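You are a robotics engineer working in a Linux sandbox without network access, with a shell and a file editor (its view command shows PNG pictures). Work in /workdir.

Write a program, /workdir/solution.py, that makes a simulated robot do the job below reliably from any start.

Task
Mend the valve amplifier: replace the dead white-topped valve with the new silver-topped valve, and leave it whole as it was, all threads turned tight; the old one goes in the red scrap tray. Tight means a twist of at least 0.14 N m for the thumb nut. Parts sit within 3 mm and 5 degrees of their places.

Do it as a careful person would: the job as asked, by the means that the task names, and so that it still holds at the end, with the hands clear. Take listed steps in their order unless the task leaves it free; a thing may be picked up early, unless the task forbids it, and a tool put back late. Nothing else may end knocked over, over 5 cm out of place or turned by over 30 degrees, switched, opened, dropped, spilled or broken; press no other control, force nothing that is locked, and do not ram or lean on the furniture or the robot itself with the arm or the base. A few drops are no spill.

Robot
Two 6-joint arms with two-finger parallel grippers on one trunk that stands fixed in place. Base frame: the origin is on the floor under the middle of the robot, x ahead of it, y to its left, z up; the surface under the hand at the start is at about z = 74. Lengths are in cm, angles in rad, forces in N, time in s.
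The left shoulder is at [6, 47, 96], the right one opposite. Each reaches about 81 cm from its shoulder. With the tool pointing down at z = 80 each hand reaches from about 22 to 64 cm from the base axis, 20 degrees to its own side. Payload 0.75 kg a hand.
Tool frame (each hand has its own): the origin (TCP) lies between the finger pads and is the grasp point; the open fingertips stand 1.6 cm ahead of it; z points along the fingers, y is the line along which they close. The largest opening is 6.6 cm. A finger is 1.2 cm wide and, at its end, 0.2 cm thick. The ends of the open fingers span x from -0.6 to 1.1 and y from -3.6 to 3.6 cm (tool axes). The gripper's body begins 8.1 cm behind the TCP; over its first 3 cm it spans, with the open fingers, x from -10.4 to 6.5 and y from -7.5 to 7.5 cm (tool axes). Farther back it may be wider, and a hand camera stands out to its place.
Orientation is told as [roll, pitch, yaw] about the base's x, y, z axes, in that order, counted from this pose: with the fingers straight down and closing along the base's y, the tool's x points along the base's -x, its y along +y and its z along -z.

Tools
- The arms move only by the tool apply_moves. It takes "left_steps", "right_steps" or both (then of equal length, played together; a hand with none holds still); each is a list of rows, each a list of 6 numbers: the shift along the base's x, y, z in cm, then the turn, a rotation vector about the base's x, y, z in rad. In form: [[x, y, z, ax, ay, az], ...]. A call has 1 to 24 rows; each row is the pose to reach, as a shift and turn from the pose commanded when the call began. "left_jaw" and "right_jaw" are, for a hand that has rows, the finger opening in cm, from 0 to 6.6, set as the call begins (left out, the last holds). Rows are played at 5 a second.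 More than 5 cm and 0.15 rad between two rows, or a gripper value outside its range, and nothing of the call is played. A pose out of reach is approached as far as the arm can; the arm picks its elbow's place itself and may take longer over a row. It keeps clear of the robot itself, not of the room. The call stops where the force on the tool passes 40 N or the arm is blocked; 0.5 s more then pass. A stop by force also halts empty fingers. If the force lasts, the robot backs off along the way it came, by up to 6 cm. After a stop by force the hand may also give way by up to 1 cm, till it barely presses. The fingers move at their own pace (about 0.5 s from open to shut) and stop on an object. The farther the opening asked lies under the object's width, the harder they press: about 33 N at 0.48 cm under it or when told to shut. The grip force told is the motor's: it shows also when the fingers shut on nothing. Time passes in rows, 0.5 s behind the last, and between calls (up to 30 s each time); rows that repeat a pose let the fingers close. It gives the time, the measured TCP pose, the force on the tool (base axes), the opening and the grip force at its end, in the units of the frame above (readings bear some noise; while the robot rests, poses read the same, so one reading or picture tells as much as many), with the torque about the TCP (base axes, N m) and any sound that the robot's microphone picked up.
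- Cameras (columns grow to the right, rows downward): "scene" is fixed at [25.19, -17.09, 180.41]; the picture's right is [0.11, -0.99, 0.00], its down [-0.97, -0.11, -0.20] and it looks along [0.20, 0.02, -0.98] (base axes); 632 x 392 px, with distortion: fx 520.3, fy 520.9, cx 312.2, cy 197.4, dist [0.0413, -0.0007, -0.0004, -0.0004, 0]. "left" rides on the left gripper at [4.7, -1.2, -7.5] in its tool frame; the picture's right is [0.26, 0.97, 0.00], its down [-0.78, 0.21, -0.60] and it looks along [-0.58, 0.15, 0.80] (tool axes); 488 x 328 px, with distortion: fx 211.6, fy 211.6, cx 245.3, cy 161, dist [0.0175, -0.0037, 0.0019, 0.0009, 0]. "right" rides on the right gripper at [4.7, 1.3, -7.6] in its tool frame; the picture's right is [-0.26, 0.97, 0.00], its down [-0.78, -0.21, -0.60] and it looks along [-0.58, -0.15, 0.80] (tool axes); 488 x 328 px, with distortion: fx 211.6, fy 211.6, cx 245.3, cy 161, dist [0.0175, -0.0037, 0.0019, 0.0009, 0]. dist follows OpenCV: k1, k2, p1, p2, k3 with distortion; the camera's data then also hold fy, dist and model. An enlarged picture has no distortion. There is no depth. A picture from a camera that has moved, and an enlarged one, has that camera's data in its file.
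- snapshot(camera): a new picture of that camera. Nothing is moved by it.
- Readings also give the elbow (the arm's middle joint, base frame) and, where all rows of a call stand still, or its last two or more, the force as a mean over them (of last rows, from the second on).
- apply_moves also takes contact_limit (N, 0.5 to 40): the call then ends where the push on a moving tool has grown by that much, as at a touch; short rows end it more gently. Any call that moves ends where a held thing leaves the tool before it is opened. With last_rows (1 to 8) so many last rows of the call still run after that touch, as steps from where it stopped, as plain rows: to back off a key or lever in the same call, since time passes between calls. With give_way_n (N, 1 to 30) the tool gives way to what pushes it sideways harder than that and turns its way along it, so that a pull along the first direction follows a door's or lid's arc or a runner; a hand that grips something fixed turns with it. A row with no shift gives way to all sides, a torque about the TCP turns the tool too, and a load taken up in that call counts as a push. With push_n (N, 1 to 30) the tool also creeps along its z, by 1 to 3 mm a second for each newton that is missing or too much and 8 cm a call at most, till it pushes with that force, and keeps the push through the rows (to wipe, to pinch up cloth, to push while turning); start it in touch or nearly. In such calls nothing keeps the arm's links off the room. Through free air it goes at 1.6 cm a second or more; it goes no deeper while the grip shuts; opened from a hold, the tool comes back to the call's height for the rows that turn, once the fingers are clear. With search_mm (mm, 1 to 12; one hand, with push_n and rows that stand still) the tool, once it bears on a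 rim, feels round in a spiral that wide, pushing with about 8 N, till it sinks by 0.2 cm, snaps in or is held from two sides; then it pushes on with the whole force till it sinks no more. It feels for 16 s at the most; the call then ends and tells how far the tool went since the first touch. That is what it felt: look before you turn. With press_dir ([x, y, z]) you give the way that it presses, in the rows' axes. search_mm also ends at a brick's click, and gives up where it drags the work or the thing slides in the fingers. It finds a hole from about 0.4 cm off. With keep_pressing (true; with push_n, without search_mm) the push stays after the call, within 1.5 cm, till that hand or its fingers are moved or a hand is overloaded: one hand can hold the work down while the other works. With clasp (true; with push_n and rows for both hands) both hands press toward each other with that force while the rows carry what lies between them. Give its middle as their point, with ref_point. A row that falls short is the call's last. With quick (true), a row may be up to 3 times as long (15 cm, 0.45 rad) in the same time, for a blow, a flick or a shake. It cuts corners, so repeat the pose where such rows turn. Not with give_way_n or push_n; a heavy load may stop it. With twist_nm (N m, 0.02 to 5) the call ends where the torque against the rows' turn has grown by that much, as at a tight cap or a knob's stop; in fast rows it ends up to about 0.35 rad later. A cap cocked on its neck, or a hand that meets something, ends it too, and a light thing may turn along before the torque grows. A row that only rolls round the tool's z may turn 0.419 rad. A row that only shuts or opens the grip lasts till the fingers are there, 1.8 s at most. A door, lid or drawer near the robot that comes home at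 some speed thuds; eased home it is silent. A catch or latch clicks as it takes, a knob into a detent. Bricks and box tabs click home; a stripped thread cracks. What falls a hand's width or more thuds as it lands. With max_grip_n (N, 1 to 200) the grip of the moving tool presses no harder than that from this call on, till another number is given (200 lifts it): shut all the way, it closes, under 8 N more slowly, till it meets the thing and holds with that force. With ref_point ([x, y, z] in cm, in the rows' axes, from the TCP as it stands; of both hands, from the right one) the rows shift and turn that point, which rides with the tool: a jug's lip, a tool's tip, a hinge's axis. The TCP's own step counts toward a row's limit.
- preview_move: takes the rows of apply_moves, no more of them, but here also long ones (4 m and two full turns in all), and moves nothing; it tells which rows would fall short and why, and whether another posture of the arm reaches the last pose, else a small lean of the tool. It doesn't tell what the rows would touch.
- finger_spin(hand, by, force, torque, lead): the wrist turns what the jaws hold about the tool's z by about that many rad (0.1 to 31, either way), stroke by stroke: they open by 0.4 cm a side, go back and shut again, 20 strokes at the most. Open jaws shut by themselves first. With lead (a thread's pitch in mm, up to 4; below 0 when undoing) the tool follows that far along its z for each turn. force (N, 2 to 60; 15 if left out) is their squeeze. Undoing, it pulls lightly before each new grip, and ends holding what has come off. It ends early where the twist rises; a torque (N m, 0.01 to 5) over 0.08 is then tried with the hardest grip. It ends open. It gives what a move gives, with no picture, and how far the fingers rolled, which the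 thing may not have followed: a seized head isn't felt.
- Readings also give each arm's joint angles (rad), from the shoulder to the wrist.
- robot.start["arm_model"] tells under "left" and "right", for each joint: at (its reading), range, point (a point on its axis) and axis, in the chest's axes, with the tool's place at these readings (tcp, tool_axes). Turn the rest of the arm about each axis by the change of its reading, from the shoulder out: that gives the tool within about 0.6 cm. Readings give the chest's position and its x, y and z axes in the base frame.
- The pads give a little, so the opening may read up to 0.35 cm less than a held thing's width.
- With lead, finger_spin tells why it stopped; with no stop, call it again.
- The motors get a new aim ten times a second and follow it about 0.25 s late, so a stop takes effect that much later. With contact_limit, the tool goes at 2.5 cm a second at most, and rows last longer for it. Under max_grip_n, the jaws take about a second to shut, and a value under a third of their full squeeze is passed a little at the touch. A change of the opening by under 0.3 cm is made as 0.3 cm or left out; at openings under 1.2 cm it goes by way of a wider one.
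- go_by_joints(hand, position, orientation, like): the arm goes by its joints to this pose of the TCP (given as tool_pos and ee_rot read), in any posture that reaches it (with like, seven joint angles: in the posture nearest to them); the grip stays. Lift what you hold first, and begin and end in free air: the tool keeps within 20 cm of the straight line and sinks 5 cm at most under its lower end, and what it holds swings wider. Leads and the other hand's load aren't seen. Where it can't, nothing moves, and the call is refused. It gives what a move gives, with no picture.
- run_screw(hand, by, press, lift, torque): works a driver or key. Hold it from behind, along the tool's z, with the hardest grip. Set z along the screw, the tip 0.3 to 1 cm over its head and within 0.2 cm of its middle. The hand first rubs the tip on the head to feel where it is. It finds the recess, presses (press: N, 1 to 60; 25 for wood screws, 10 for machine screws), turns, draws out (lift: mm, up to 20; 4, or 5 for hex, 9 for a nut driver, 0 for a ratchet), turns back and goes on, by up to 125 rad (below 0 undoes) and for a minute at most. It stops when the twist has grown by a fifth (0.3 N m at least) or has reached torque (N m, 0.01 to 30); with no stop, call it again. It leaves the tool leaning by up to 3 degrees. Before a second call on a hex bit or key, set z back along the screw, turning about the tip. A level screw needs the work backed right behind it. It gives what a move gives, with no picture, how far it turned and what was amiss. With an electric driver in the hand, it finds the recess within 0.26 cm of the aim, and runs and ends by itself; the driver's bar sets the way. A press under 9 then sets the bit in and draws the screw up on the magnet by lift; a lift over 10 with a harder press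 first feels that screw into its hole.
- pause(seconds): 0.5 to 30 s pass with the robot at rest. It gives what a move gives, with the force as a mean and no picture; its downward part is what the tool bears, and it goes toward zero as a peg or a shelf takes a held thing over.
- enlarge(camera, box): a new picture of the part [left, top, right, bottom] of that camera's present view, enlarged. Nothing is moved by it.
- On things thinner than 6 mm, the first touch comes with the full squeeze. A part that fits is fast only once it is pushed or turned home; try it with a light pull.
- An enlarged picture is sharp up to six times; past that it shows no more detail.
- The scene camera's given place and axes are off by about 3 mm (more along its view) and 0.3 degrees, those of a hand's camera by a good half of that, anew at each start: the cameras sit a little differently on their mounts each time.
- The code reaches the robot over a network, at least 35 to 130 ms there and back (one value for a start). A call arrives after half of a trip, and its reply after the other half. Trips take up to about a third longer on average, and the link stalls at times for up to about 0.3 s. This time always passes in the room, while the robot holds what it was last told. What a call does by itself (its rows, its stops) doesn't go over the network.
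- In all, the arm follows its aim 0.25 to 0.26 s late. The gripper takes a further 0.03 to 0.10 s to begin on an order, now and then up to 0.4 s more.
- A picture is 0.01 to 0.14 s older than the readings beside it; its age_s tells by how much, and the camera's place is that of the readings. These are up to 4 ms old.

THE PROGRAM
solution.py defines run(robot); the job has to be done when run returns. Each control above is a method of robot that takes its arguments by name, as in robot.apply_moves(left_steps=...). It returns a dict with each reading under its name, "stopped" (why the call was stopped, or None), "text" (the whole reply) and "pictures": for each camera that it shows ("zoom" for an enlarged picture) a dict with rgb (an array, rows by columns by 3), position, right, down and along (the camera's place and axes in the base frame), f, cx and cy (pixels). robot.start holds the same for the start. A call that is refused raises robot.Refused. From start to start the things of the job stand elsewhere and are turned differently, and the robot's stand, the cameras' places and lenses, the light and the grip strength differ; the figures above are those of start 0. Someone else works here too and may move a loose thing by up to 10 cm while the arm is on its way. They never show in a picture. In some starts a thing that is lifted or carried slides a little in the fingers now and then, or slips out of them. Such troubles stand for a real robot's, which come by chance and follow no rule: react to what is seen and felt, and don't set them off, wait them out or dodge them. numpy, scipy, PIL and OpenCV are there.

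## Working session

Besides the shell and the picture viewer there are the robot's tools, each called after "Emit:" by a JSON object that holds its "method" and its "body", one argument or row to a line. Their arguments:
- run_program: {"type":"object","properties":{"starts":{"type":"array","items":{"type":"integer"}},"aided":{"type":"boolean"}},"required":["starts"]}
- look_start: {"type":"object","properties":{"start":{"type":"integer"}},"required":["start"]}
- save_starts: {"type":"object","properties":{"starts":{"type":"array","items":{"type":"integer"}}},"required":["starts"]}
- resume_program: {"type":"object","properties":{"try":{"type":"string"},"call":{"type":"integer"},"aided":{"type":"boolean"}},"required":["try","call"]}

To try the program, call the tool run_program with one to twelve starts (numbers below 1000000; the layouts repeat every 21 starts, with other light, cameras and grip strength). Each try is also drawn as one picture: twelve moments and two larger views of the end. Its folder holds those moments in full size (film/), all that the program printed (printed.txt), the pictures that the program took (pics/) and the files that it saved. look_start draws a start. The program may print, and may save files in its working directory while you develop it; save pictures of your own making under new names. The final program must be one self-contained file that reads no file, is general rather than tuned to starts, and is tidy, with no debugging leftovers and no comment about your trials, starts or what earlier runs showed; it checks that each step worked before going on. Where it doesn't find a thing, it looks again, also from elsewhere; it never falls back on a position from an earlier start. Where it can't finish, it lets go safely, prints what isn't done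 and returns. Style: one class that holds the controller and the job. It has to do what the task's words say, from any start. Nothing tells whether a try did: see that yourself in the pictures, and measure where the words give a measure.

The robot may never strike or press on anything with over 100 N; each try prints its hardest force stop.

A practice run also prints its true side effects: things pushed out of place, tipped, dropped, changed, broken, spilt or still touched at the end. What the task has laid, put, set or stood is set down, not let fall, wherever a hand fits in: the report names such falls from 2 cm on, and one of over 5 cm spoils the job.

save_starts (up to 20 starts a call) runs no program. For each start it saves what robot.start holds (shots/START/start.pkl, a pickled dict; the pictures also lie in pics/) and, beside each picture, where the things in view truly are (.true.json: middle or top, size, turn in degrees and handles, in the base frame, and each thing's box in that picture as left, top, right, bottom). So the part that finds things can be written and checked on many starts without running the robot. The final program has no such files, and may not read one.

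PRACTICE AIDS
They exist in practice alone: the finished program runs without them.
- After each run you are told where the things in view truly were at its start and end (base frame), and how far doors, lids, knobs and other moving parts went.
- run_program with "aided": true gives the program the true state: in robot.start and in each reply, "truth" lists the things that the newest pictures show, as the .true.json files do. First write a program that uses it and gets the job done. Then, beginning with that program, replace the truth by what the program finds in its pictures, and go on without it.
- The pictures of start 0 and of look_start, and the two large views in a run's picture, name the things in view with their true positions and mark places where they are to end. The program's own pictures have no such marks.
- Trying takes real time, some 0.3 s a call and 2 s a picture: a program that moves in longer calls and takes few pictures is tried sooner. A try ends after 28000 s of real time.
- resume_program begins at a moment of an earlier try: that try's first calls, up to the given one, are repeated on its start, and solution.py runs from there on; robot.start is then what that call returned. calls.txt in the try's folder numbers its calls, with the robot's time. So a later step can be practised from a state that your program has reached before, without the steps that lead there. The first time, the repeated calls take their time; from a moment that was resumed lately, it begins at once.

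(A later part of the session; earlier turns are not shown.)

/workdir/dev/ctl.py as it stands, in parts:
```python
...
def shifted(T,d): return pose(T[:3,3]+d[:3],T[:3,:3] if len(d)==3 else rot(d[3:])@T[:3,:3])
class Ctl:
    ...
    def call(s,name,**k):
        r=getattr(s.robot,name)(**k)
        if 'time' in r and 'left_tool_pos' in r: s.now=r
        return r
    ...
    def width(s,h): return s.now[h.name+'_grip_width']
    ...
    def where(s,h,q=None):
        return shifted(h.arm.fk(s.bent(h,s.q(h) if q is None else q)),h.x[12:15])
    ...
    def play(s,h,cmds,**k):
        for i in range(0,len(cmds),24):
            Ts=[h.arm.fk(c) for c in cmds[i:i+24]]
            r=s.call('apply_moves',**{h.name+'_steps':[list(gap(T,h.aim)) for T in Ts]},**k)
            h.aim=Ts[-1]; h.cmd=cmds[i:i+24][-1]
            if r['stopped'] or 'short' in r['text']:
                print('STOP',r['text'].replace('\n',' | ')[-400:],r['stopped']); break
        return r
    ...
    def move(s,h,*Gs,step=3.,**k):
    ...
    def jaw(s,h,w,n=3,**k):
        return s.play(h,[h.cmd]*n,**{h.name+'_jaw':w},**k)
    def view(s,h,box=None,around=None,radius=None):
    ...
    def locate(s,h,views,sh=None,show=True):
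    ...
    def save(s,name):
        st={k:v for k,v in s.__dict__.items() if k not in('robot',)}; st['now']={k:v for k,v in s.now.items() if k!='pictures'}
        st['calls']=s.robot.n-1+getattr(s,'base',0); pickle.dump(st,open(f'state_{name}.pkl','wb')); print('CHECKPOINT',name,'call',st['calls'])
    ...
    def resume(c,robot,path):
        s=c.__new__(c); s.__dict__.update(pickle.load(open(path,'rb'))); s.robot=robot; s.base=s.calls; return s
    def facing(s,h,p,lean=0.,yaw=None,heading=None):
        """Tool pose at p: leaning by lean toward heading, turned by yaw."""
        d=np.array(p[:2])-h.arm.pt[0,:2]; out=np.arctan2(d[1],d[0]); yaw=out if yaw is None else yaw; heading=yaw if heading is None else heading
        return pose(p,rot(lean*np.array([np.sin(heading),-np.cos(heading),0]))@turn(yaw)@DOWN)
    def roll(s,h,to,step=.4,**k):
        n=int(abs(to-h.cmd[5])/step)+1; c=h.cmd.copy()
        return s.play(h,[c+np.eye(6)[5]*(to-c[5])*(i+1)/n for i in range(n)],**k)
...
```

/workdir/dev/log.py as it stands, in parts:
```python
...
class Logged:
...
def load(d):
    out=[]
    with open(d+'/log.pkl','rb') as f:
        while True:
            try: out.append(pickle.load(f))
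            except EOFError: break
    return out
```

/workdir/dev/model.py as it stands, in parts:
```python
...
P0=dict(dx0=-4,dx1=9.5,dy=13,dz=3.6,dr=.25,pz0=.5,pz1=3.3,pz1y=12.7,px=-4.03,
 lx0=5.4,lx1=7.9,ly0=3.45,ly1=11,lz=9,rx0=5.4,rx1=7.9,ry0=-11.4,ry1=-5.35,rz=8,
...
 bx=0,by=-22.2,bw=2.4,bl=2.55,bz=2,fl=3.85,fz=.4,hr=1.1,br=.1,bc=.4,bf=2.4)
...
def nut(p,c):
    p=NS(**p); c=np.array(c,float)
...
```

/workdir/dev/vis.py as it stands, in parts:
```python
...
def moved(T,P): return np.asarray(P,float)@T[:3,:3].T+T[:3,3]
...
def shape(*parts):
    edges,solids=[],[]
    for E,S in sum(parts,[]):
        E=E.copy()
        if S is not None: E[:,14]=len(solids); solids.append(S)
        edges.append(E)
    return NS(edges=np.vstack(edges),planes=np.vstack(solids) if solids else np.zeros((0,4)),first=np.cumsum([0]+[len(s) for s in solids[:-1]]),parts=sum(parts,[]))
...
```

```bash
cd /workdir; cat dev/vis.py; cat dev/model.py; cat dev/P.json; cat dev/bundle.py
```

```text
import numpy as np, cv2, json
from types import SimpleNamespace as NS
from scipy.spatial import ConvexHull
from kin import *
EX,EY,EZ=np.eye(3)
def unit(v): return v/np.maximum(np.linalg.norm(v,axis=-1,keepdims=True),1e-9)
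def moved(T,P): return np.asarray(P,float)@T[:3,:3].T+T[:3,3]
COUNTS=None
def count(n):
    n=max(2,int(round(n)))
    if COUNTS is None: return n
    COUNTS[0]+=1
    if COUNTS[0]>=len(COUNTS): COUNTS.append(n)
    return COUNTS[COUNTS[0]]
def piece(P,t,n1,n2,r,crease,solid=None):
    P=np.atleast_2d(P); E=np.zeros((len(P),15))
    E[:,:3],E[:,3:6],E[:,6:9],E[:,9:12],E[:,12],E[:,13],E[:,14]=P,t,n1,n2,r,crease,-1
    return E
def line(a,b,n1,n2,r=0,crease=True,step=0.25):
    a,b=np.array(a,float),np.array(b,float); n=count(np.linalg.norm(b-a)/step)
    return piece(a+(b-a)*((np.arange(n)+.5)/n)[:,None],unit(b-a),n1,n2,r,crease)
def ring(c,radius,face=EZ,r=0,crease=True,n=40,flat=False,span=(0,2*np.pi)):
    a=span[0]+(np.arange(n)+.5)*(span[1]-span[0])/n
    u,v=(EX,EY) if abs(face[2])>.5 else (EY,EZ) if abs(face[0])>.5 else (EZ,EX)
    out=np.outer(np.cos(a),u)+np.outer(np.sin(a),v)
    return piece(np.array(c)+out*(radius-r)-face*r,np.cross(face,out),face,face if flat else out,r,crease)
def hull(points): return np.unique(ConvexHull(points).equations.round(6),axis=0)
def marks(*edges): return [(np.vstack(edges),None)]
def box(lo,hi,r=0,corner=None,crease=False,top=True,bottom=False,upright=True,step=0.25):
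    lo,hi=np.array(lo,float),np.array(hi,float); corner=r if corner is None else corner
    E=[np.zeros((0,15))]
    for z,up,use in ((hi[2]-r,EZ,top),(lo[2]+r,-EZ,bottom)):
        if not use: continue
        m=corner+.05
        E+=[line([x,lo[1]+m,z],[x,hi[1]-m,z],up,n,r,crease,step) for x,n in((lo[0]+r,-EX),(hi[0]-r,EX))]
        E+=[line([lo[0]+m,y,z],[hi[0]-m,y,z],up,n,r,crease,step) for y,n in((lo[1]+r,-EY),(hi[1]-r,EY))]
    if upright:
        for x,nx in((lo[0]+corner,-EX),(hi[0]-corner,EX)):
            for y,ny in((lo[1]+corner,-EY),(hi[1]-corner,EY)):
                E.append(line([x,y,lo[2]+r+.1],[x,y,hi[2]-r-.1],nx,ny,corner,crease and corner<.1,step))
    return [(np.vstack(E),np.c_[np.vstack([np.eye(3),-np.eye(3)]),np.r_[-hi,lo]])]
def rod(c,radius,length,axis=EZ,r=0,crease=True,top=True,bottom=False,sides=True,n=40,step=0.25):
    c=np.array(c,float); E=[np.zeros((0,15))]
    if top: E.append(ring(c+axis*length,radius,axis,r,crease,n))
    if bottom: E.append(ring(c,radius,-axis,r,False,n))
    if sides: E+=[line(c+axis*(r+.05),c+axis*(length-r-.05),0*EZ,0*EZ,s*radius,False,step) for s in(1,-1)]
    out=ring(0*EZ,1,axis,n=12)[:,9:12]; N=np.vstack([out,axis,-axis])
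    return [(np.vstack(E),np.c_[N,-N@c-np.r_[np.full(12,radius),length,0]])]
def shape(*parts):
    edges,solids=[],[]
    for E,S in sum(parts,[]):
        E=E.copy()
        if S is not None: E[:,14]=len(solids); solids.append(S)
        edges.append(E)
    return NS(edges=np.vstack(edges),planes=np.vstack(solids) if solids else np.zeros((0,4)),first=np.cumsum([0]+[len(s) for s in solids[:-1]]),parts=sum(parts,[]))
def placed(parts,T):
    out=[]
    for E,S in parts:
        E=E.copy(); E[:,:3]=moved(T,E[:,:3])
        for k in(3,6,9): E[:,k:k+3]=E[:,k:k+3]@T[:3,:3].T
        out.append((E,None if S is None else S@inv(T)))
    return out
def hidden(sh,X,eye,grow,own=None):
    if not len(sh.planes): return np.zeros(len(X),bool)
    a=X@sh.planes[:,:3].T+sh.planes[:,3]-grow; b=(eye-X)@sh.planes[:,:3].T
    s=-a/np.where(np.abs(b)<1e-9,1e-9,b)
    lo=np.maximum.reduceat(np.where(b<=-1e-9,s,0),sh.first,axis=1); hi=np.minimum.reduceat(np.where(b>-1e-9,s,1),sh.first,axis=1)
    hit=np.maximum(lo,0)<np.minimum(hi,1)
    if own is not None: hit&=own[:,None]!=np.arange(hit.shape[1])
    return hit.any(1)
def contour(sh,eye):
    E=sh.edges; P,t,n1,n2,r=E[:,:3],E[:,3:6],E[:,6:9],E[:,9:12],E[:,12]
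    v=unit(P-eye); s1,s2=(n1*v).sum(1),(n2*v).sum(1)
    side=np.abs(n1).sum(1)==0
    n=unit(np.cross(t,v)); mid=unit(n1+n2)
    n*=np.where(side|((n*mid).sum(1)>0),1,-1)[:,None]
    rim=side|(s1*s2<0)
    fold=(s1<-.08)&(s2<-.08)&(E[:,13]>0)
    dist=np.linalg.norm(np.cross(P-eye,t),axis=1); k=np.clip(r/dist,-.9,.9)[:,None]
    n=n*np.sqrt(1-k*k)-k*unit(v-t*(v*t).sum(1,keepdims=True))
    return P+r[:,None]*np.where(rim[:,None],n,mid),(rim|fold)&(np.abs((v*t).sum(1))<.97)
def project(view,C):
    z=np.maximum(C[...,2:],.5)
    return C[...,:2]/z*view.f+view.c
def outline(sh,T,view,blockers=(),margin=3):
    M=inv(view.T)@T; eye=inv(M)[:3,3]
    X,ok=contour(sh,eye); C=moved(M,X); uv=project(view,C)
    h,w=view.img.shape[:2]
    ok&=(C[:,2]>1)&(uv[:,0]>margin)&(uv[:,0]<w-1-margin)&(uv[:,1]>margin)&(uv[:,1]<h-1-margin)
    i=np.flatnonzero(ok)
    i=i[~hidden(sh,X[i],eye,-.03,sh.edges[i,14])]
    for b,B in blockers:
        K=inv(B)@T; i=i[~hidden(b,moved(K,X[i]),moved(K,eye),.02)]
    if getattr(view,'mask',None) is not None: i=i[view.mask[uv[i,1].astype(int),uv[i,0].astype(int)]==0]
    d=unit(project(view,C[i]+.01*sh.edges[i,3:6]@M[:3,:3].T)-uv[i])
    return NS(i=i,X=X[i],uv=uv[i],n=np.c_[-d[:,1],d[:,0]])
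def make_view(p):
    rgb=p['rgb']
    if 'dist' in p:
        K=np.array([[p['f'],0,p['cx']],[0,p.get('fy',p['f']),p['cy']],[0,0,1]]); N=K.copy(); N[1,1]=p['f']
        rgb=cv2.undistort(rgb,K,np.array(p['dist'],float),None,N)
    return NS(rgb=rgb,img=cv2.GaussianBlur(rgb.astype(np.float32),(0,0),.7),f=p['f'],c=np.array([p['cx'],p['cy']])+PIX,T=campose(p),mask=None)
PIX=0.0
def load_view(f):
    p=json.load(open(f[:-4]+'.json')); p['rgb']=cv2.imread(f)[:,:,::-1].copy(); return make_view(p)
def steps(view,o,reach,keep=3):
    s=np.arange(-reach-2,reach+3,dtype=np.float32); along=np.array([-2,0,2.],np.float32)
    t=np.c_[-o.n[:,1],o.n[:,0]]
    xy=(o.uv[:,None,None]+s[None,None,:,None]*o.n[:,None,None]+along[None,:,None,None]*t[:,None,None]).astype(np.float32)
    prof=cv2.remap(view.img,xy.reshape(len(o.uv),-1,2),None,cv2.INTER_LINEAR,borderMode=cv2.BORDER_REPLICATE).reshape(len(o.uv),3,-1,3).mean(1)
    g=np.linalg.norm(prof[:,2:]-prof[:,:-2],axis=2)
    a,b,c=g[:,:-2],g[:,1:-1],g[:,2:]
    level=np.linalg.norm(prof[:,2:-2],axis=2)
    power=np.where((b>=a)&(b>c),b/(10+.06*level),0)
    at=s[2:-2]+np.clip(.5*(a-c)/np.minimum(a-2*b+c,-1e-6),-.5,.5)
    k=np.argsort(-power,axis=1)[:,:keep]
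    power=np.take_along_axis(power,k,1)
    return np.take_along_axis(at,k,1),np.where(power>.35,power**2/(1+power**2),0)
def jacobian(view,T,o,about):
    M=inv(view.T)@T; C=moved(M,o.X)
    g=np.c_[o.n,-(o.n*C[:,:2]).sum(1)/C[:,2]]*(view.f/C[:,2:])@M[:3,:3]
    return np.c_[g,np.cross(o.X-about,g)]
def nudged(T,d,about): 
    R=rot(d[3:]); return T@pose(about+d[:3]-R@about,R)
def fit(sh,T0,views,sig,reach=(12,6,3),blockers=(),about=np.zeros(3),start=None):
    T=(T0 if start is None else start).copy(); sig=np.array(sig,float); W=np.diag(1/sig**2) if sig.ndim==1 else np.linalg.inv(sig); about=np.array(about,float)
    for R in reach:
        obs=[]
        for v in views:
            o=outline(sh,T,v,blockers)
            if len(o.i): obs.append((jacobian(v,T,o,about),*steps(v,o,R),o))
        if not obs: return NS(T=T,off=np.zeros(6),far=0,score=0,n=0,cov=np.linalg.inv(W),rms=9,obs=[])
        J,at,pw=(np.vstack([x[k] for x in obs]) for k in range(3))
        D=inv(T0)@T; off=np.r_[moved(D,about)-about,rvec(D[:3,:3])]
        d=np.zeros(6)
        for s in np.geomspace(R*.6,max(.6,R*.15),8):
            res=at-(J@d)[:,None]; like=pw*np.exp(-.5*(res/s)**2)
            w=like/(like.sum(1,keepdims=True)+.08)
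            ws=w.sum(1)/(4*max(s,1)**2); H=J.T@(J*ws[:,None])+W
            d=np.linalg.solve(H,J.T@((w*at).sum(1)/(4*max(s,1)**2))-W@off)
        T=nudged(T,d,about)
    res=at-(J@d)[:,None]; like=pw*np.exp(-.5*(res/1.2)**2)
    best=np.take_along_axis(res,like.argmax(1)[:,None],1)[:,0]; good=like.max(1)>.1
    D=inv(T0)@T; off=np.r_[moved(D,about)-about,rvec(D[:3,:3])]
    return NS(T=T,off=off,far=np.sqrt(off@W@off),score=like.max(1).mean(),n=len(J),cov=np.linalg.inv(H),rms=np.sqrt(np.mean(best[good]**2)) if good.any() else 9,obs=obs)
def draw(view,items,blockers=(),scale=1,dots=True):
    im=cv2.resize(view.rgb[:,:,::-1],None,fx=scale,fy=scale,interpolation=cv2.INTER_CUBIC)
    im=(255*(im/255.)**.75).astype(np.uint8)
    for k,(sh,T) in enumerate(items):
        o=outline(sh,T,view,blockers)
        for u in o.uv:
            x,y=np.round((u+.5)*scale-.5).astype(int); im[y:y+(1 if scale<1.5 else 2),x:x+2]=[(0,255,0),(255,0,255),(255,255,0),(0,128,255)][k%4]
    return im
def sheet(ims,cols,out):
    h=max(i.shape[0] for i in ims); w=max(i.shape[1] for i in ims)
    M=np.zeros(((len(ims)+cols-1)//cols*h,cols*w,3),np.uint8)
    for k,i in enumerate(ims): M[k//cols*h:k//cols*h+i.shape[0],k%cols*w:k%cols*w+i.shape[1]]=i
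    cv2.imwrite(out,M)
def ray(view,uv): return unit(np.r_[(np.array(uv,float)-view.c)/view.f,1]@view.T[:3,:3].T)
def on_plane(view,uv,z):
    d=ray(view,uv); return view.T[:3,3]+d*(z-view.T[2,3])/d[2]
def edge_maps(view,blur):
    if not hasattr(view,'maps'): view.maps={}
    if blur not in view.maps:
        img=cv2.GaussianBlur(view.img,(0,0),.8)
        gx,gy=cv2.Sobel(img,cv2.CV_32F,1,0)/4,cv2.Sobel(img,cv2.CV_32F,0,1)/4
        xx,xy,yy=(gx*gx).sum(2),(gx*gy).sum(2),(gy*gy).sum(2)
        p=(xx+yy)/(8+.05*np.linalg.norm(img,axis=2))**2; p=p/(1+p)
        ang=.5*np.arctan2(2*xy,xx-yy); maps=[]
        for k in range(12):
            m=(p*np.cos(ang-k*np.pi/12)**24).astype(np.float32)
            near=cv2.GaussianBlur(cv2.dilate(m,np.ones((int(blur)|1,)*2,np.uint8)),(0,0),blur*.6)
            maps.append(np.pad(near-.7*cv2.GaussianBlur(near,(0,0),blur*2.5),1))
        view.maps[blur]=np.array(maps)
    return view.maps[blur]
def search(sh,T0,view,spread,blockers=(),about=np.zeros(3),blurs=(7,4,2),tries=3000,keep=4,seed=0):
    """spread: 6 x k matrix; its columns are the one-sigma ways in which the pose may be off."""
    o=outline(sh,T0,view,blockers,margin=-40 if getattr(view,'mask',None) is None else 3)
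    if len(o.i)<12: return [T0]
    rng=np.random.default_rng(seed); pick=rng.permutation(len(o.i))[:220]
    X=(o.X[pick]-about).astype(np.float32); M=inv(view.T)@T0
    ang=np.arctan2(o.n[pick,1],o.n[pick,0]); h,w=view.img.shape[:2]
    Z=rng.normal(size=(tries,spread.shape[1])); step=.35
    for blur in np.repeat(blurs,2):
        D=Z@spread.T; R=(M[:3,:3]@rot(D[:,3:])).astype(np.float32)
        C=X@R.transpose(0,2,1)+moved(M,about+D[:,:3])[:,None].astype(np.float32)
        uv=project(view,C); roll=(D[:,3:]@M[2,:3])[:,None]
        k=np.round((ang+roll)*12/np.pi).astype(int)%12
        s=edge_maps(view,blur)[k,np.clip(uv[...,1]+1.5,0,h+1).astype(int),np.clip(uv[...,0]+1.5,0,w+1).astype(int)].mean(1)-.003*(Z*Z).sum(1)
        order=np.argsort(-s); best=Z[order[:60]]; top=uv[order[:60]]
        Z=np.vstack([best,best[rng.integers(0,60,tries//3)]+rng.normal(size=(tries//3,Z.shape[1]))*step*rng.uniform(.2,1,(tries//3,1))]); step*=.7
    out=[]
    for i in range(60):
        if len(out)<keep and all(np.abs(top[i]-top[j]).mean()>2 for j in out): out.append(i)
    return [nudged(T0,spread@best[i],about) for i in out]
def spread_about(T0,pivot,sp,sr,about=np.zeros(3)):
    c=moved(inv(T0),pivot)-about
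    return np.vstack([np.r_[np.eye(3)*sp,np.cross(c,np.eye(3))*sr].T,np.r_[np.zeros((3,3)),np.eye(3)*sr].T])
from vis import *
import os
P0=dict(dx0=-4,dx1=9.5,dy=13,dz=3.6,dr=.25,pz0=.5,pz1=3.3,pz1y=12.7,px=-4.03,
 lx0=5.4,lx1=7.9,ly0=3.45,ly1=11,lz=9,rx0=5.4,rx1=7.9,ry0=-11.4,ry1=-5.35,rz=8,
 cx=6.8,cy=-.8,cr=1.2,cz=9,kz=2,k1=6.24,k2=1.76,kr=.9,kl=1.1,cw=2.8,cl=9,ct=13.5,cb=3.7,crr=.1,ccr=.4,nr=1.1,nh=.25,nz=14.9,ny=7.8,nb=.5,
 bx=0,by=-22.2,bw=2.4,bl=2.55,bz=2,fl=3.85,fz=.4,hr=1.1,br=.1,bc=.4,bf=2.4)
if os.path.exists('/workdir/dev/P.json'): P0.update(json.load(open('/workdir/dev/P.json')))
def chassis(p):
    p=NS(**p)
    return (box([p.dx0,-p.dy,0],[p.dx1,p.dy,p.dz],p.dr)
     +marks(line([p.px,-12.5,p.pz1],[p.px,12.5,p.pz1],-EX,-EX),*[line([p.px,y,.7],[p.px,y,3.1],-EX,-EX) for y in(-p.pz1y,p.pz1y)])
     +box([p.lx0,p.ly0,p.dz],[p.lx1,p.ly1,p.lz])+box([p.rx0,p.ry0,p.dz],[p.rx1,p.ry1,p.rz])
     +[(np.zeros((0,15)),box(lo,hi)[0][1]) for lo,hi in (([4.2,4.3,3.6],[9.1,10.2,p.lz-.5]),([4.2,-10.8,3.6],[9.1,-5.9,p.rz-.5]))]
     +rod([p.cx,p.cy,p.dz],p.cr,p.cz-p.dz,r=.05,n=24)
     +rod([p.dx0,p.k1,p.kz],p.kr,p.kl,-EX,r=.08,crease=False,n=20)+rod([p.dx0,p.k2,p.kz],p.kr,p.kl,-EX,r=.08,crease=False,n=20))
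def cage(p):
    p=NS(**p)
    return box([-p.cw,-p.cl,p.cb],[p.cw,p.cl,p.ct],p.crr,p.ccr,bottom=True)
def nut(p,c):
    p=NS(**p); c=np.array(c,float)
    return rod(c+[0,0,p.nb],p.nr,p.nz-13.5-p.nb,r=.05,bottom=True,step=.15)+marks(ring(c+[0,0,p.nz-13.5],p.nh,flat=True,n=16))
def block(p):
    p=NS(**p)
    return placed(box([-p.bw,-p.bl,p.fz],[p.bw,p.bl,p.bz],p.br,p.bc)+box([-p.bf,-p.fl,0],[p.bf,p.fl,p.fz],.05,upright=False)+marks(ring([0,0,p.bz],p.hr,flat=True)),pose([p.bx,p.by,0]))
def whole(p): return shape(chassis(p),cage(p),nut(p,[0,p['ny'],13.5]),nut(p,[0,-p['ny'],13.5]),block(p))
def finger_mask(view,h):
    import numpy as np
    polys=[[(0,200),(60,178),(178,124),(190,143),(162,328),(0,328)],[(312,88),(488,90),(488,328),(430,320),(312,112)]]
    m=np.zeros(view.img.shape[:2],np.uint8)
    for q in polys:
        q=(np.array(q)-[245.9,161.4])/213.2*view.f+view.c
        cv2.fillPoly(m,[q.astype(np.int32)],1)
    view.mask=cv2.dilate(m,np.ones((9,9),np.uint8))
def finger_lines(w):
    E=[]
    for s in(1,-1):
        m=np.array([1,s,1]); o=np.array([0,s*w/2,0])
        for a,b in(([-.05,-.007,1.672],[.7,-.007,1.66]),([-.207,.007,1.527],[-1.462,.355,-2]),([.829,.329,1.55],[1.316,1.308,-.8])):
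            E.append(line(a*m+o,b*m+o,unit(EX-EZ),unit(EX-EZ),step=.1))
    return shape(marks(*E))
def finger_solids(w,g=.08):
    out=[]
    for s in(1,-1):
        m=np.array([1,s,1]); o=np.array([0,s*w/2,0])
        tip=[[-.16,0,1.68],[.85,0,1.68],[.85,.27,1.68],[-.16,.27,1.68],[-2.7,.5,-5.5],[2.3,.5,-5.5],[2.3,3.3,-5.5],[-2.7,3.3,-5.5]]
        knuckle=[[x,y,z] for x,z in((2,-3.4),(2.85,-4.3),(3.1,-5.3),(3.1,-6.8),(-2.7,-6.8),(-2.7,-5.5)) for y in(.25,3.3)]
        for pts in(tip,knuckle):
            S=hull(np.array(pts)*m+o); S[:,3]-=g; out.append((np.zeros((0,15)),S))
    return shape(out)
{"dx0": -4.024375531281013, "dx1": 9.517476006592585, "dy": 13.001061743514311, "dz": 3.7979436772575204, "dr": 0.3238505029732057, "pz0": 0.5, "pz1": 3.6851038215641956, "pz1y": 12.818186989896047, "px": -4.03, "lx0": 5.238752395711875, "lx1": 7.761965264384022, "ly0": 3.4026519664713732, "ly1": 11.003497784507449, "lz": 9.487606802136366, "rx0": 5.227244995424448, "rx1": 7.757157154111504, "ry0": -11.191594028158553, "ry1": -5.2205276392067805, "rz": 8.295132824043014, "cx": 6.814593715553787, "cy": -0.7868711760985109, "cr": 1.2643090786444133, "cz": 8.559475714668881, "kz": 2.5398618065059684, "k1": 6.202486055939701, "k2": 1.798688694656729, "kr": 0.8405667036019725, "kl": 1.1286446654425561, "cw": 2.8, "cl": 9, "ct": 13.5, "cb": 3.8068762051495932, "crr": -0.054212587180000625, "ccr": 0.37388613419396294, "nr": 1.0710478399111156, "nh": 0.25339403376925973, "nz": 14.964324559440655, "ny": 7.8, "nb": 0.44193225943601916, "bx": -0.2507683741660186, "by": -22.0275029490439, "bw": 2.3795751552860485, "bl": 2.3788759052775634, "bz": 2.2556446455871684, "fl": 3.793494952308285, "fz": 0.6326326563424823, "hr": 1.0986756251123575, "br": 0.012933732150377486, "bc": 0.22301907118614808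, "bf": 2.390893707616663}import vis
from vis import *
def bundle(build,p,names,groups,rounds=(6,4,3,3),prior=.3):
    """groups: list of NS(views,T,key,blockers); build(p,key)->shape"""
    p=dict(p)
    for R in rounds:
        Hs=np.eye(len(names))/prior**2; bs=np.zeros(len(names)); sc=[]; cache={}
        for g in groups:
            if g.key not in cache:
                vis.COUNTS=[0]; sh=build(p,g.key); alts=[]
                for n in names:
                    vis.COUNTS[0]=0; alts.append(build({**p,n:p[n]+.01},g.key))
                vis.COUNTS=None; cache[g.key]=sh,alts
            sh,alts=cache[g.key]
            f=fit(sh,g.T,g.views,getattr(g,'sig',[3,3,3,.2,.2,.2]),reach=(R,R),blockers=getattr(g,'blockers',())); g.T=f.T; g.score=f.score; sc.append((f.score,f.rms))
            A=[];B=[];r=[];w=[]
            for v in g.views:
                o=outline(sh,g.T,v,getattr(g,'blockers',()))
                if not len(o.i): continue
                at,pw=steps(v,o,R); s=max(.8,R*.35); like=pw*np.exp(-.5*(at/s)**2); ww=like/(like.sum(1,keepdims=True)+.08)
                M=inv(v.T)@g.T; eye=inv(M)[:3,3]
                B.append(np.array([((project(v,moved(M,contour(a,eye)[0][o.i]))-o.uv)*o.n).sum(1)/.01 for a in alts]).T)
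                A.append(jacobian(v,g.T,o,np.zeros(3))); w.append(ww.sum(1)); r.append((ww*at).sum(1)/np.maximum(ww.sum(1),1e-9))
            if not A: continue
            A,B,r,w=np.vstack(A),np.vstack(B),np.concatenate(r),np.concatenate(w)/4
            Haa=A.T@(A*w[:,None])+np.diag(1/np.array(getattr(g,'sig',[3,3,3,.2,.2,.2]))**2); Hab=A.T@(B*w[:,None])
            K=np.linalg.solve(Haa,Hab)
            Hs+=B.T@(B*w[:,None])-Hab.T@K; bs+=B.T@(w*r)-K.T@(A.T@(w*r))
        d=np.linalg.solve(Hs,bs); sd=np.sqrt(np.diag(np.linalg.inv(Hs)))
        for n,x in zip(names,d): p[n]+=x
        print(R,np.mean(sc,0).round(3),np.abs(d).max().round(3))
    print(' '.join(f'{n}={p[n]:.3f}({s*1000:.0f})' for n,s in zip(names,sd)))
    return p
```

View /workdir/start0/pics/000_scene.png

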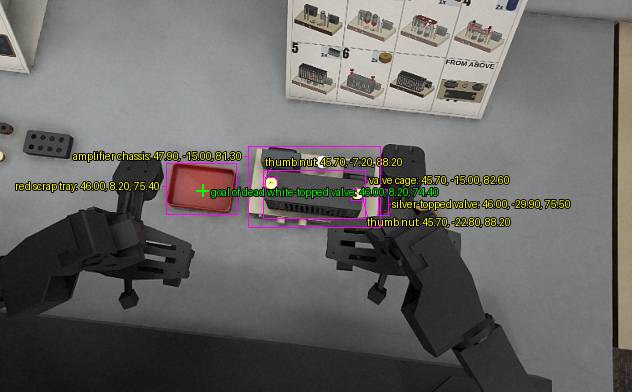

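```bash
cd /workdir; ls runs/010_start13 runs/010_start13/film pics; cat runs/010_start13/printed.txt; tail -5 runs/010_start13/calls.txt; cat shots/13/pics/*scene.true.json
```

```text
pics:

runs/010_start13:
calls.txt
d009.png
d010.png
d011.png
d012.png
d013.png
d014.png
d015.png
d016.png
film
film.png
log.pkl
pics
printed.txt
solution.py
state_b.pkl
v009.png
v010.png
v011.png
v012.png
v013.png
v014.png
v015.png
v016.png
v017.png
v018.png

runs/010_start13/film:
00_0s.png
01_12s.png
02_24s.png
03_36s.png
04_49s.png
05_61s.png
06_66s.png
07_78s.png
08_90s.png
09_102s.png
10_114s.png
11_126s.png
  v9 locate 0.77 n97 far 0.9 [ 0.01 -0.09  0.05] [ 0.16  0.08 -0.2 ] resid [-0. -0. -0.]
0 31.0 grip 2.09 32.5 [-0.11 -0.15 -0.3 ] [ 0.01 -0.61 -0.4 ] [0.06 0.01 0.02] nut [ 0.03 -0.01  0.94] [-0.14  0.31  0.  ] 0.57
  v10 locate 0.78 n99 far 0.7 [0.06 0.   0.02] [ 0.05 -0.03  0.09] resid [ 0.  0. -0.]
1 43.2 grip 2.09 31.6 [-0.04 -0.21 -1.26] [-0.05  0.13 -1.91] [ 0.06 -0.01  0.  ] nut [0.06 0.02 1.69] [0.03 0.29 0.  ] 0.57
  v11 locate 0.75 n97 far 0.3 [ 0.01 -0.01  0.  ] [ 0.01 -0.02 -0.03] resid [ 0. -0. -0.]
2 55.4 grip 2.11 32.0 [-0.71  0.75  0.56] [ 0.03  0.02 -0.28] [0.09 0.07 0.01] nut [ 0.09 -0.01  2.36] [ 0.03  0.38 -0.  ] 0.56
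  v12 locate 0.78 n96 far 0.5 [-0.02  0.03  0.  ] [-0.01  0.03  0.01] resid [0. 0. 0.]
3 67.7 grip 2.09 31.8 [-0.26  1.01  0.19] [ 0.48  0.49 -0.63] [ 0.08  0.05 -0.01] nut [ 0.01 -0.03  3.  ] [-0.02  0.33 -0.  ] 0.61
  v13 locate 0.76 n99 far 0.8 [-0.04  0.02  0.02] [0.01 0.1  0.08] resid [-0.  0.  0.]
4 80.1 grip 2.04 31.9 [-1.08  0.12  1.41] [-1.16  0.19  0.85] [-0.02 -0.01  0.01] nut [0.18 0.02 3.77] [-0.09  0.39 -0.  ] 0.64
  v14 locate 0.79 n105 far 0.9 [ 0.04 -0.02 -0.04] [-0.02 -0.02 -0.13] resid [ 0. -0. -0.]
5 92.3 grip 2.06 32.6 [ 0.25  1.14 -1.67] [ 1.29 -0.05 -2.03] [-0.01  0.06  0.02] nut [0.05 0.02 4.54] [-0.01  0.39  0.  ] 0.62
pull -3.231872473463682e-05 [3.6, 1.5, -17.8] 2.06
  v15 locate 0.76 n104 far 0.6 [-0.01  0.03 -0.02] [0.07 0.07 0.07] resid [ 0.  0. -0.]
6 106.6 grip 2.09 31.9 [1.06 1.44 0.61] [ 1.24  0.58 -0.17] [ 0.03 -0.    0.01] nut [ 0.13 -0.05  5.11] [-0.11  0.46 -0.  ] 0.64
pull 0.14243627060724862 [3.2, 1.7, -19.8] 2.09
  v16 locate 0.80 n110 far 0.9 [ 0.02 -0.07  0.02] [-0.03  0.06 -0.07] resid [-0. -0. -0.]
7 120.7 grip 2.09 32.0 [ 0.04 -0.22 -0.95] [ 0.1  -0.28 -1.86] [-0.01 -0.06  0.03] nut [-0.01 -0.26  5.93] [ 0.34 -0.04  0.  ] 0.64
pull 0.7182709232922093 [2.2, 0.4, -6.7] 2.09
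114.91198945045471
CHECKPOINT b call 94
90 122.6 s apply_moves
91 123.8 s apply_moves
92 125.9 s apply_moves
93 126.0 s enlarge
94 126.1 s enlarge
{"time_s": 0.0, "things": [{"name": "valve cage", "centre": [45.7, -15.0, 82.6], "size": [18.0, 5.6, 9.8], "yaw": -90.0, "tilt": 0, "foot_top_z": [77.7, 87.5], "box": [273, 188, 382, 234]}, {"name": "silver-topped valve", "centre": [45.7, -12.6, 81.1], "size": [3.0, 3.0, 8.5], "yaw": -90.0, "tilt": 0, "foot_top_z": [76.8, 85.4]}, {"name": "silver-topped valve", "centre": [53.4, -35.6, 75.5], "size": [3.0, 3.0, 8.5], "yaw": -55.0, "tilt": 91, "foot_top_z": [73.9, 77.1], "box": [414, 181, 454, 210]}, {"name": "thumb nut", "centre": [45.7, -7.2, 88.2], "size": [2.2, 2.2, 1.4], "yaw": -90.0, "tilt": 0, "foot_top_z": [87.5, 88.9], "box": [275, 194, 289, 209]}, {"name": "thumb nut", "centre": [45.7, -22.8, 88.2], "size": [2.2, 2.2, 1.4], "yaw": -90.0, "tilt": 0, "foot_top_z": [87.5, 88.9], "box": [370, 201, 381, 213]}, {"name": "dead white-topped valve", "centre": [45.7, -17.4, 81.1], "size": [3.0, 3.0, 8.5], "yaw": -90.0, "tilt": 0, "foot_top_z": [76.8, 85.4]}, {"name": "amp scrap", "top": [46.0, 8.2, 74.4], "size": [12.4, 8.4], "yaw": -90.0}, {"name": "red scrap tray", "centre": [46.0, 8.2, 75.4], "size": [13.0, 9.0, 2.8], "yaw": -90.0, "tilt": 0, "foot_top_z": [74.0, 76.8], "box": [171, 190, 243, 242]}, {"name": "amplifier chassis", "centre": [48.0, -15.0, 81.3], "size": [26.0, 14.7, 14.6], "yaw": -90.0, "tilt": 0, "foot_top_z": [74.0, 88.6], "box": [256, 167, 396, 244]}]}
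```

View /workdir/runs/010_start13/film.png

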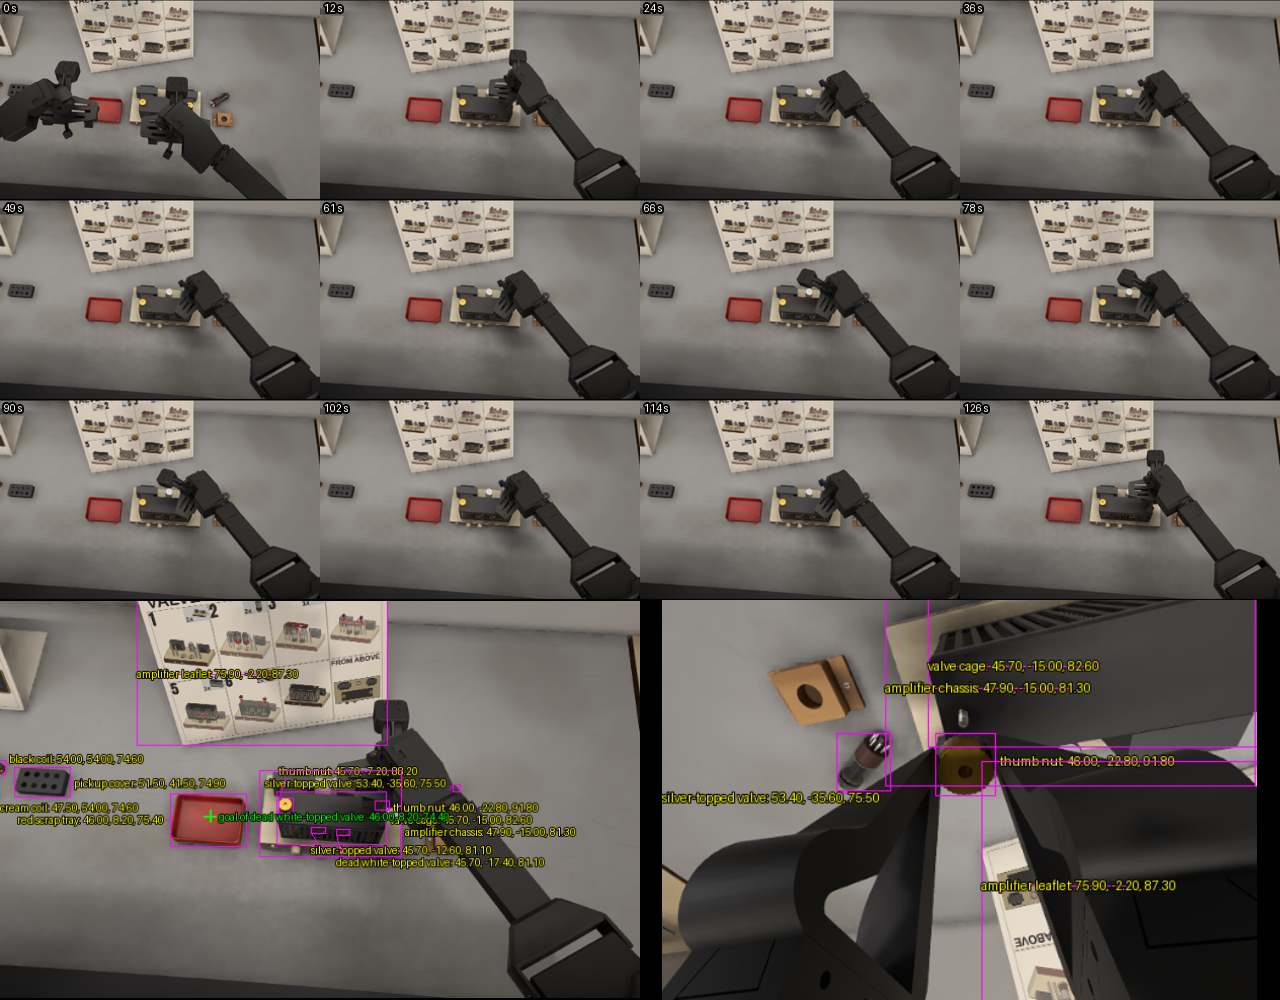

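```bash
cd /workdir; cat runs/009_start13/solution.py; cat runs/009_start13/printed.txt; python3 -c "
import sys; sys.path.insert(0,'dev')
from ctl import *
st=pickle.load(open('runs/010_start13/state_b.pkl','rb'))
print(st['amp']); print(st['now']['text']); print(st['hands']['right'].arm.rng); print(st['hands']['right'].cmd, st['hands']['left'].__dict__.keys())
"
```

```text
import sys; sys.path.insert(0,'/workdir/dev')
from ctl import *; from log import Logged
def run(robot):
    s=Ctl(Logged(robot)); h=s.R
    c=[t for t in robot.start['truth'] if t['name']=='valve cage'][0]['centre']
    s.amp=pose([c[0],c[1],74]); s.shape=whole(P0)
    s.anchor(h); s.anchor(s.L)
    s.move(s.L,s.facing(s.L,[28,35,102]))
    s.move(h,s.facing(h,[30,-32,96]))
    s.calibrate(h)
    N=moved(s.amp,[0,-7.8,13.5])
    s.move(h,s.facing(h,N+[-4,-2,10],yaw=0)); s.locate(h,[s.view(h)])
    s.move(h,s.facing(h,N+[0,0,6],yaw=0)); s.locate(h,[s.view(h)])
    s.jaw(h,3.4)
    G=s.facing(h,N+[0,0,3.6],yaw=0)
    for i in range(3):
        s.move(h,G,step=1); print('enc',gap(G,s.where(h))*10); s.locate(h,[s.view(h,[61,0,427,246])]); print('cam',gap(G,s.where(h))*10)
    G=s.facing(h,N+[0,0,2.0],yaw=0)
    for i in range(3):
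        s.move(h,G,step=.5); print('enc',gap(G,s.where(h))*10); s.locate(h,[s.view(h,[61,0,427,246])]); print('cam',gap(G,s.where(h))*10)
    s.save('a')
    for i in range(3):
        r=s.call('finger_spin',hand='right',by=-8,force=25,lead=-0.8)
        print(r['text']); s.locate(h,[s.view(h,[61,0,427,246])]); print('cam',gap(G,s.where(h))*10)
mount right [-0.16  0.16  0.  ] 0.9368057904225923
  v1 locate 0.82 n537 far 1.5 [ 0.17 -0.09  0.2 ] [-1.85  0.3   1.08] resid [-0.  0.  0.]
  v2 locate 0.75 n359 far 0.6 [-0.04 -0.04  0.01] [ 0.01 -0.09 -0.05] resid [-0. -0. -0.]
enc [-0.31 -0.07  0.99 -0.   -0.03 -0.03]
  v3 locate 0.73 n313 far 1.0 [ 0.01 -0.02 -0.08] [-0.08  0.24  0.08] resid [0. 0. 0.]
cam [-0.45  0.05  1.76  0.01 -0.07 -0.05]
enc [-0.84 -0.39 -0.92 -0.01  0.02  0.05]
  v4 locate 0.74 n313 far 0.3 [-0.01 -0.    0.01] [-0.    0.03  0.04] resid [0. 0. 0.]
cam [-0.76 -0.38 -1.09 -0.01  0.02  0.04]
enc [-0.43  0.04 -2.09 -0.01  0.04  0.  ]
  v5 locate 0.73 n314 far 0.7 [ 0.01  0.02 -0.04] [ 0.02 -0.   -0.01] resid [ 0.  0. -0.]
cam [-0.5  -0.2  -1.66 -0.01  0.04  0.  ]
enc [-1.07 -1.2  -0.22 -0.    0.06 -0.05]
  v6 locate 0.74 n313 far 1.0 [-0.05 -0.07  0.05] [-0.06  0.03 -0.05] resid [-0. -0. -0.]
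cam [-0.62 -0.55 -0.77  0.01  0.06 -0.04]
enc [ 0.77  0.29  1.18  0.05 -0.02 -0.03]
  v7 locate 0.74 n315 far 0.7 [ 0.03  0.03 -0.  ] [ 0.06 -0.05 -0.09] resid [0. 0. 0.]
cam [ 0.42 -0.02  1.18  0.04 -0.01 -0.02]
enc [ 1.33  2.26 -1.51  0.05 -0.05 -0.  ]
  v8 locate 0.74 n315 far 0.6 [0.01 0.02 0.02] [-0.03 -0.08  0.06] resid [-0.  0.  0.]
cam [ 1.26  2.03 -1.73  0.05 -0.04 -0.01]
CHECKPOINT a call 22
time: 85.0
left_tool_pos: [27.96, 34.94, 102.21]
left_ee_rot: [0.003, -0.014, -0.498]
left_contact_force: [0.8, 0.0, 0.3]
left_mean force: [0.35, -0.05, -0.09]
left_torque: [-0.01, 0.0, 0.0]
left_grip_width: 6.6
left_gripper_force: 0.1
left_joint angles: [0.504, -0.36, 0.0, 2.063, -0.003, 1.424, 0.009]
left_elbow: [1.7, 49.38, 126.2]
right_tool_pos: [45.54, -22.68, 89.64]
right_ee_rot: [-0.026, 0.017, -2.978]
right_contact_force: [2.8, 1.9, 0.0]
right_mean force: [2.92, 1.98, 0.05]
right_torque: [0.03, -0.03, -0.02]
right_grip_width: 5.28
right_gripper_force: 0.1
right_joint angles: [0.543, 0.435, 0.0, 1.515, 0.019, 1.166, -2.772]
right_elbow: [21.39, -37.71, 120.69]
chest position: [-0.0, -0.01, 96.0]
chest axes: [[1.0, 0.0, 0.0], [0.0, 1.0, 0.0], [0.0, 0.0, 1.0]]
fingers rolled: -4.887
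strokes: 6
  v9 locate 0.73 n255 far 1.1 [ 0.04 -0.04  0.04] [ 0.24  0.22 -0.15] resid [0. 0. 0.]
cam [-0.06  0.27 -2.62 -0.02 -0.03 29.58]
time: 129.5
left_tool_pos: [27.95, 34.93, 102.23]
left_ee_rot: [0.003, -0.016, -0.498]
left_contact_force: [-0.3, 0.0, -0.8]
left_torque: [0.03, 0.03, 0.01]
left_grip_width: 6.6
left_gripper_force: 0.2
left_joint angles: [0.506, -0.36, 0.0, 2.063, -0.003, 1.424, 0.009]
left_elbow: [1.6, 49.39, 126.21]
right_tool_pos: [45.62, -22.65, 89.64]
right_ee_rot: [-0.028, 0.018, -2.976]
right_contact_force: [-2.9, -1.5, 0.1]
right_torque: [0.1, -0.15, -0.03]
right_grip_width: 2.09
right_gripper_force: 22.7
right_joint angles: [0.543, 0.436, 0.0, 1.513, 0.021, 1.164, -2.773]
right_elbow: [21.5, -37.7, 120.71]
chest position: [-0.0, -0.01, 96.0]
chest axes: [[1.0, 0.0, 0.0], [0.0, 1.0, 0.0], [0.0, 0.0, 1.0]]
fingers rolled: -1.501
strokes: 4
stopped: the arm has no room for the strokes
  v10 locate 0.72 n215 far 1.1 [ 0.03 -0.06 -0.  ] [-0.08  0.1   0.08] resid [ 0. -0. -0.]
cam [-0.93  0.03 -2.71 -0.02 -0.06 29.56]
time: 168.1
left_tool_pos: [27.95, 34.93, 102.23]
left_ee_rot: [0.003, -0.016, -0.498]
left_contact_force: [0.6, 0.0, 0.2]
left_torque: [0.01, -0.02, -0.03]
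left_grip_width: 6.6
left_gripper_force: 0.1
left_joint angles: [0.506, -0.36, 0.0, 2.063, -0.003, 1.424, 0.009]
left_elbow: [1.6, 49.39, 126.21]
right_tool_pos: [45.55, -22.65, 89.8]
right_ee_rot: [-0.024, 0.012, -3.044]
right_contact_force: [-0.8, 0.0, -0.7]
right_torque: [0.13, -0.08, -0.03]
right_grip_width: 2.06
right_gripper_force: 24.5
right_joint angles: [0.545, 0.435, 0.0, 1.51, 0.017, 1.175, -2.704]
right_elbow: [21.4, -37.7, 120.71]
chest position: [-0.0, -0.01, 96.0]
chest axes: [[1.0, 0.0, 0.0], [0.0, 1.0, 0.0], [0.0, 0.0, 1.0]]
fingers rolled: -2.985
strokes: 4
stopped: the arm has no room for the strokes
  v11 locate 0.70 n207 far 0.9 [0.06 0.02 0.01] [ 0.15  0.04 -0.14] resid [ 0.  0. -0.]
cam [-0.31  0.23 -4.09  0.05  0.   30.24]
[[  1.    0.    0.   45.7]
 [  0.    1.    0.  -15. ]
 [  0.    0.    1.   74. ]
 [  0.    0.    0.    1. ]]
time: 125.9
left_tool_pos: [27.97, 35.0, 102.25]
left_ee_rot: [0.002, -0.016, -0.494]
left_contact_force: [-0.5, 0.3, -0.4]
left_torque: [0.04, 0.0, -0.01]
left_grip_width: 6.6
left_gripper_force: 0.1
left_joint angles: [0.501, -0.36, 0.0, 2.063, -0.003, 1.424, 0.007]
left_elbow: [1.59, 49.41, 126.2]
right_tool_pos: [45.84, -22.68, 93.17]
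right_ee_rot: [0.028, -0.034, 0.044]
right_contact_force: [11.0, 6.0, -1.3]
right_torque: [-0.12, 0.17, 0.03]
right_grip_width: 2.09
right_gripper_force: 31.6
right_joint angles: [0.545, 0.393, 0.0, 1.457, 0.01, 1.25, 0.496]
right_elbow: [20.49, -38.19, 121.4]
right joints allow a turn about the tool's z of: [2.443, -3.491]
chest position: [-0.0, -0.01, 96.0]
chest axes: [[1.0, 0.0, 0.0], [0.0, 1.0, 0.0], [0.0, 0.0, 1.0]]
[[-3.05  3.05]
 [-1.82  1.22]
 [ 0.03  3.11]
 [-3.05  3.05]
 [-1.83  2.2 ]
 [-3.05  3.05]]
[0.54 0.36 1.45 0.01 1.25 0.5 ] dict_keys(['name', 'arm', 'aim', 'mount', 'lens', 'x', 'P', 'bias', 'way', 'held', 'seen', 'cmd'])
```

```bash
cd /workdir; cat > solution.py <<'EOF'
import sys; sys.path.insert(0,'/workdir/dev')
from ctl import *; from log import Logged
def run(robot):
    t0=time.time()
    s=Ctl.resume(Logged(robot),'/workdir/runs/010_start13/state_b.pkl'); h=s.R
    def rep(t): print(t,s.now['time'],s.where(h)[:3,3],s.now['right_contact_force'],s.width(h),s.now['stopped'])
    def park(p):
        p=np.array(p)
        s.move(h,s.facing(h,[p[0],p[1],93],yaw=0),s.facing(h,p+[0,0,5],yaw=0),step=4); s.locate(h,[s.view(h)])
        s.move(h,s.facing(h,p+[0,0,2.6],yaw=0),step=1); rep('hover')
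        for i in range(4):
            c=h.cmd; s.play(h,[h.arm.ik(shifted(h.aim,[0,0,-.25]),c)]); rep('down')
        s.jaw(h,3.2,2); rep('open'); s.move(h,s.facing(h,p+[0,0,6],yaw=0)); s.view(h)
    park([36,-30,74])
    N=moved(s.amp,[0,7.8,13.5]); sh=shape(nut(P0,[0,0,0]))
    s.move(h,s.facing(h,[36,-30,95],yaw=0),s.facing(h,N+[0,0,5],yaw=0),step=4); s.locate(h,[s.view(h)])
    s.move(h,s.facing(h,N+[0,0,2.05],yaw=0),step=1)
    z=0
    for i in range(16):
        s.roll(h,2.9,right_jaw=3.2)
        T=s.where(h); G=s.facing(h,N+[0,0,z+2.05],yaw=np.arctan2(-T[1,0],-T[0,0])); s.move(h,G,step=.3)
        s.jaw(h,0,1); rep('grip'); s.roll(h,-2.9); z+=.08*5.8/6.28
        if i>=6:
            c=h.cmd.copy(); z0=s.where(h)[2,3]; s.move(h,shifted(s.where(h),[0,0,.7]),step=.3); dz=s.where(h)[2,3]-z0; print('pull',dz,s.now['right_contact_force'],s.width(h))
            if dz>.45: break
            s.play(h,[c])
        s.jaw(h,3.2,1)
    s.move(h,shifted(s.where(h),[0,0,2]),step=1); s.roll(h,0.5)
    park([36,-35,74])
    s.move(h,s.facing(h,[36,-30,95],yaw=0),step=4); s.jaw(h,6.6,1)
    print(time.time()-t0); s.save('c')
    C=moved(s.amp,[0,0,13.5])
    s.move(h,s.facing(h,C+[0,0,6],yaw=np.pi/2,lean=.25),step=4); s.locate(h,[s.view(h)])
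    s.move(h,s.facing(h,C+[0,0,2.2],yaw=np.pi/2,lean=.25),step=2); s.locate(h,[s.view(h)])
    s.move(h,s.facing(h,C+[0,0,-1],yaw=np.pi/2,lean=.25),step=1); rep('at cage'); s.view(h)
    s.jaw(h,0,3); rep('gripped'); s.view(h)
    for z in(0,2,5,9,12):
        s.move(h,s.facing(h,C+[0,0,z],yaw=np.pi/2,lean=.25),step=1); rep('lift'); s.view(h)
    s.save('d')
    s.call('enlarge',camera='scene',box=[220,130,440,266])
EOF
```

```text
(no output)
```

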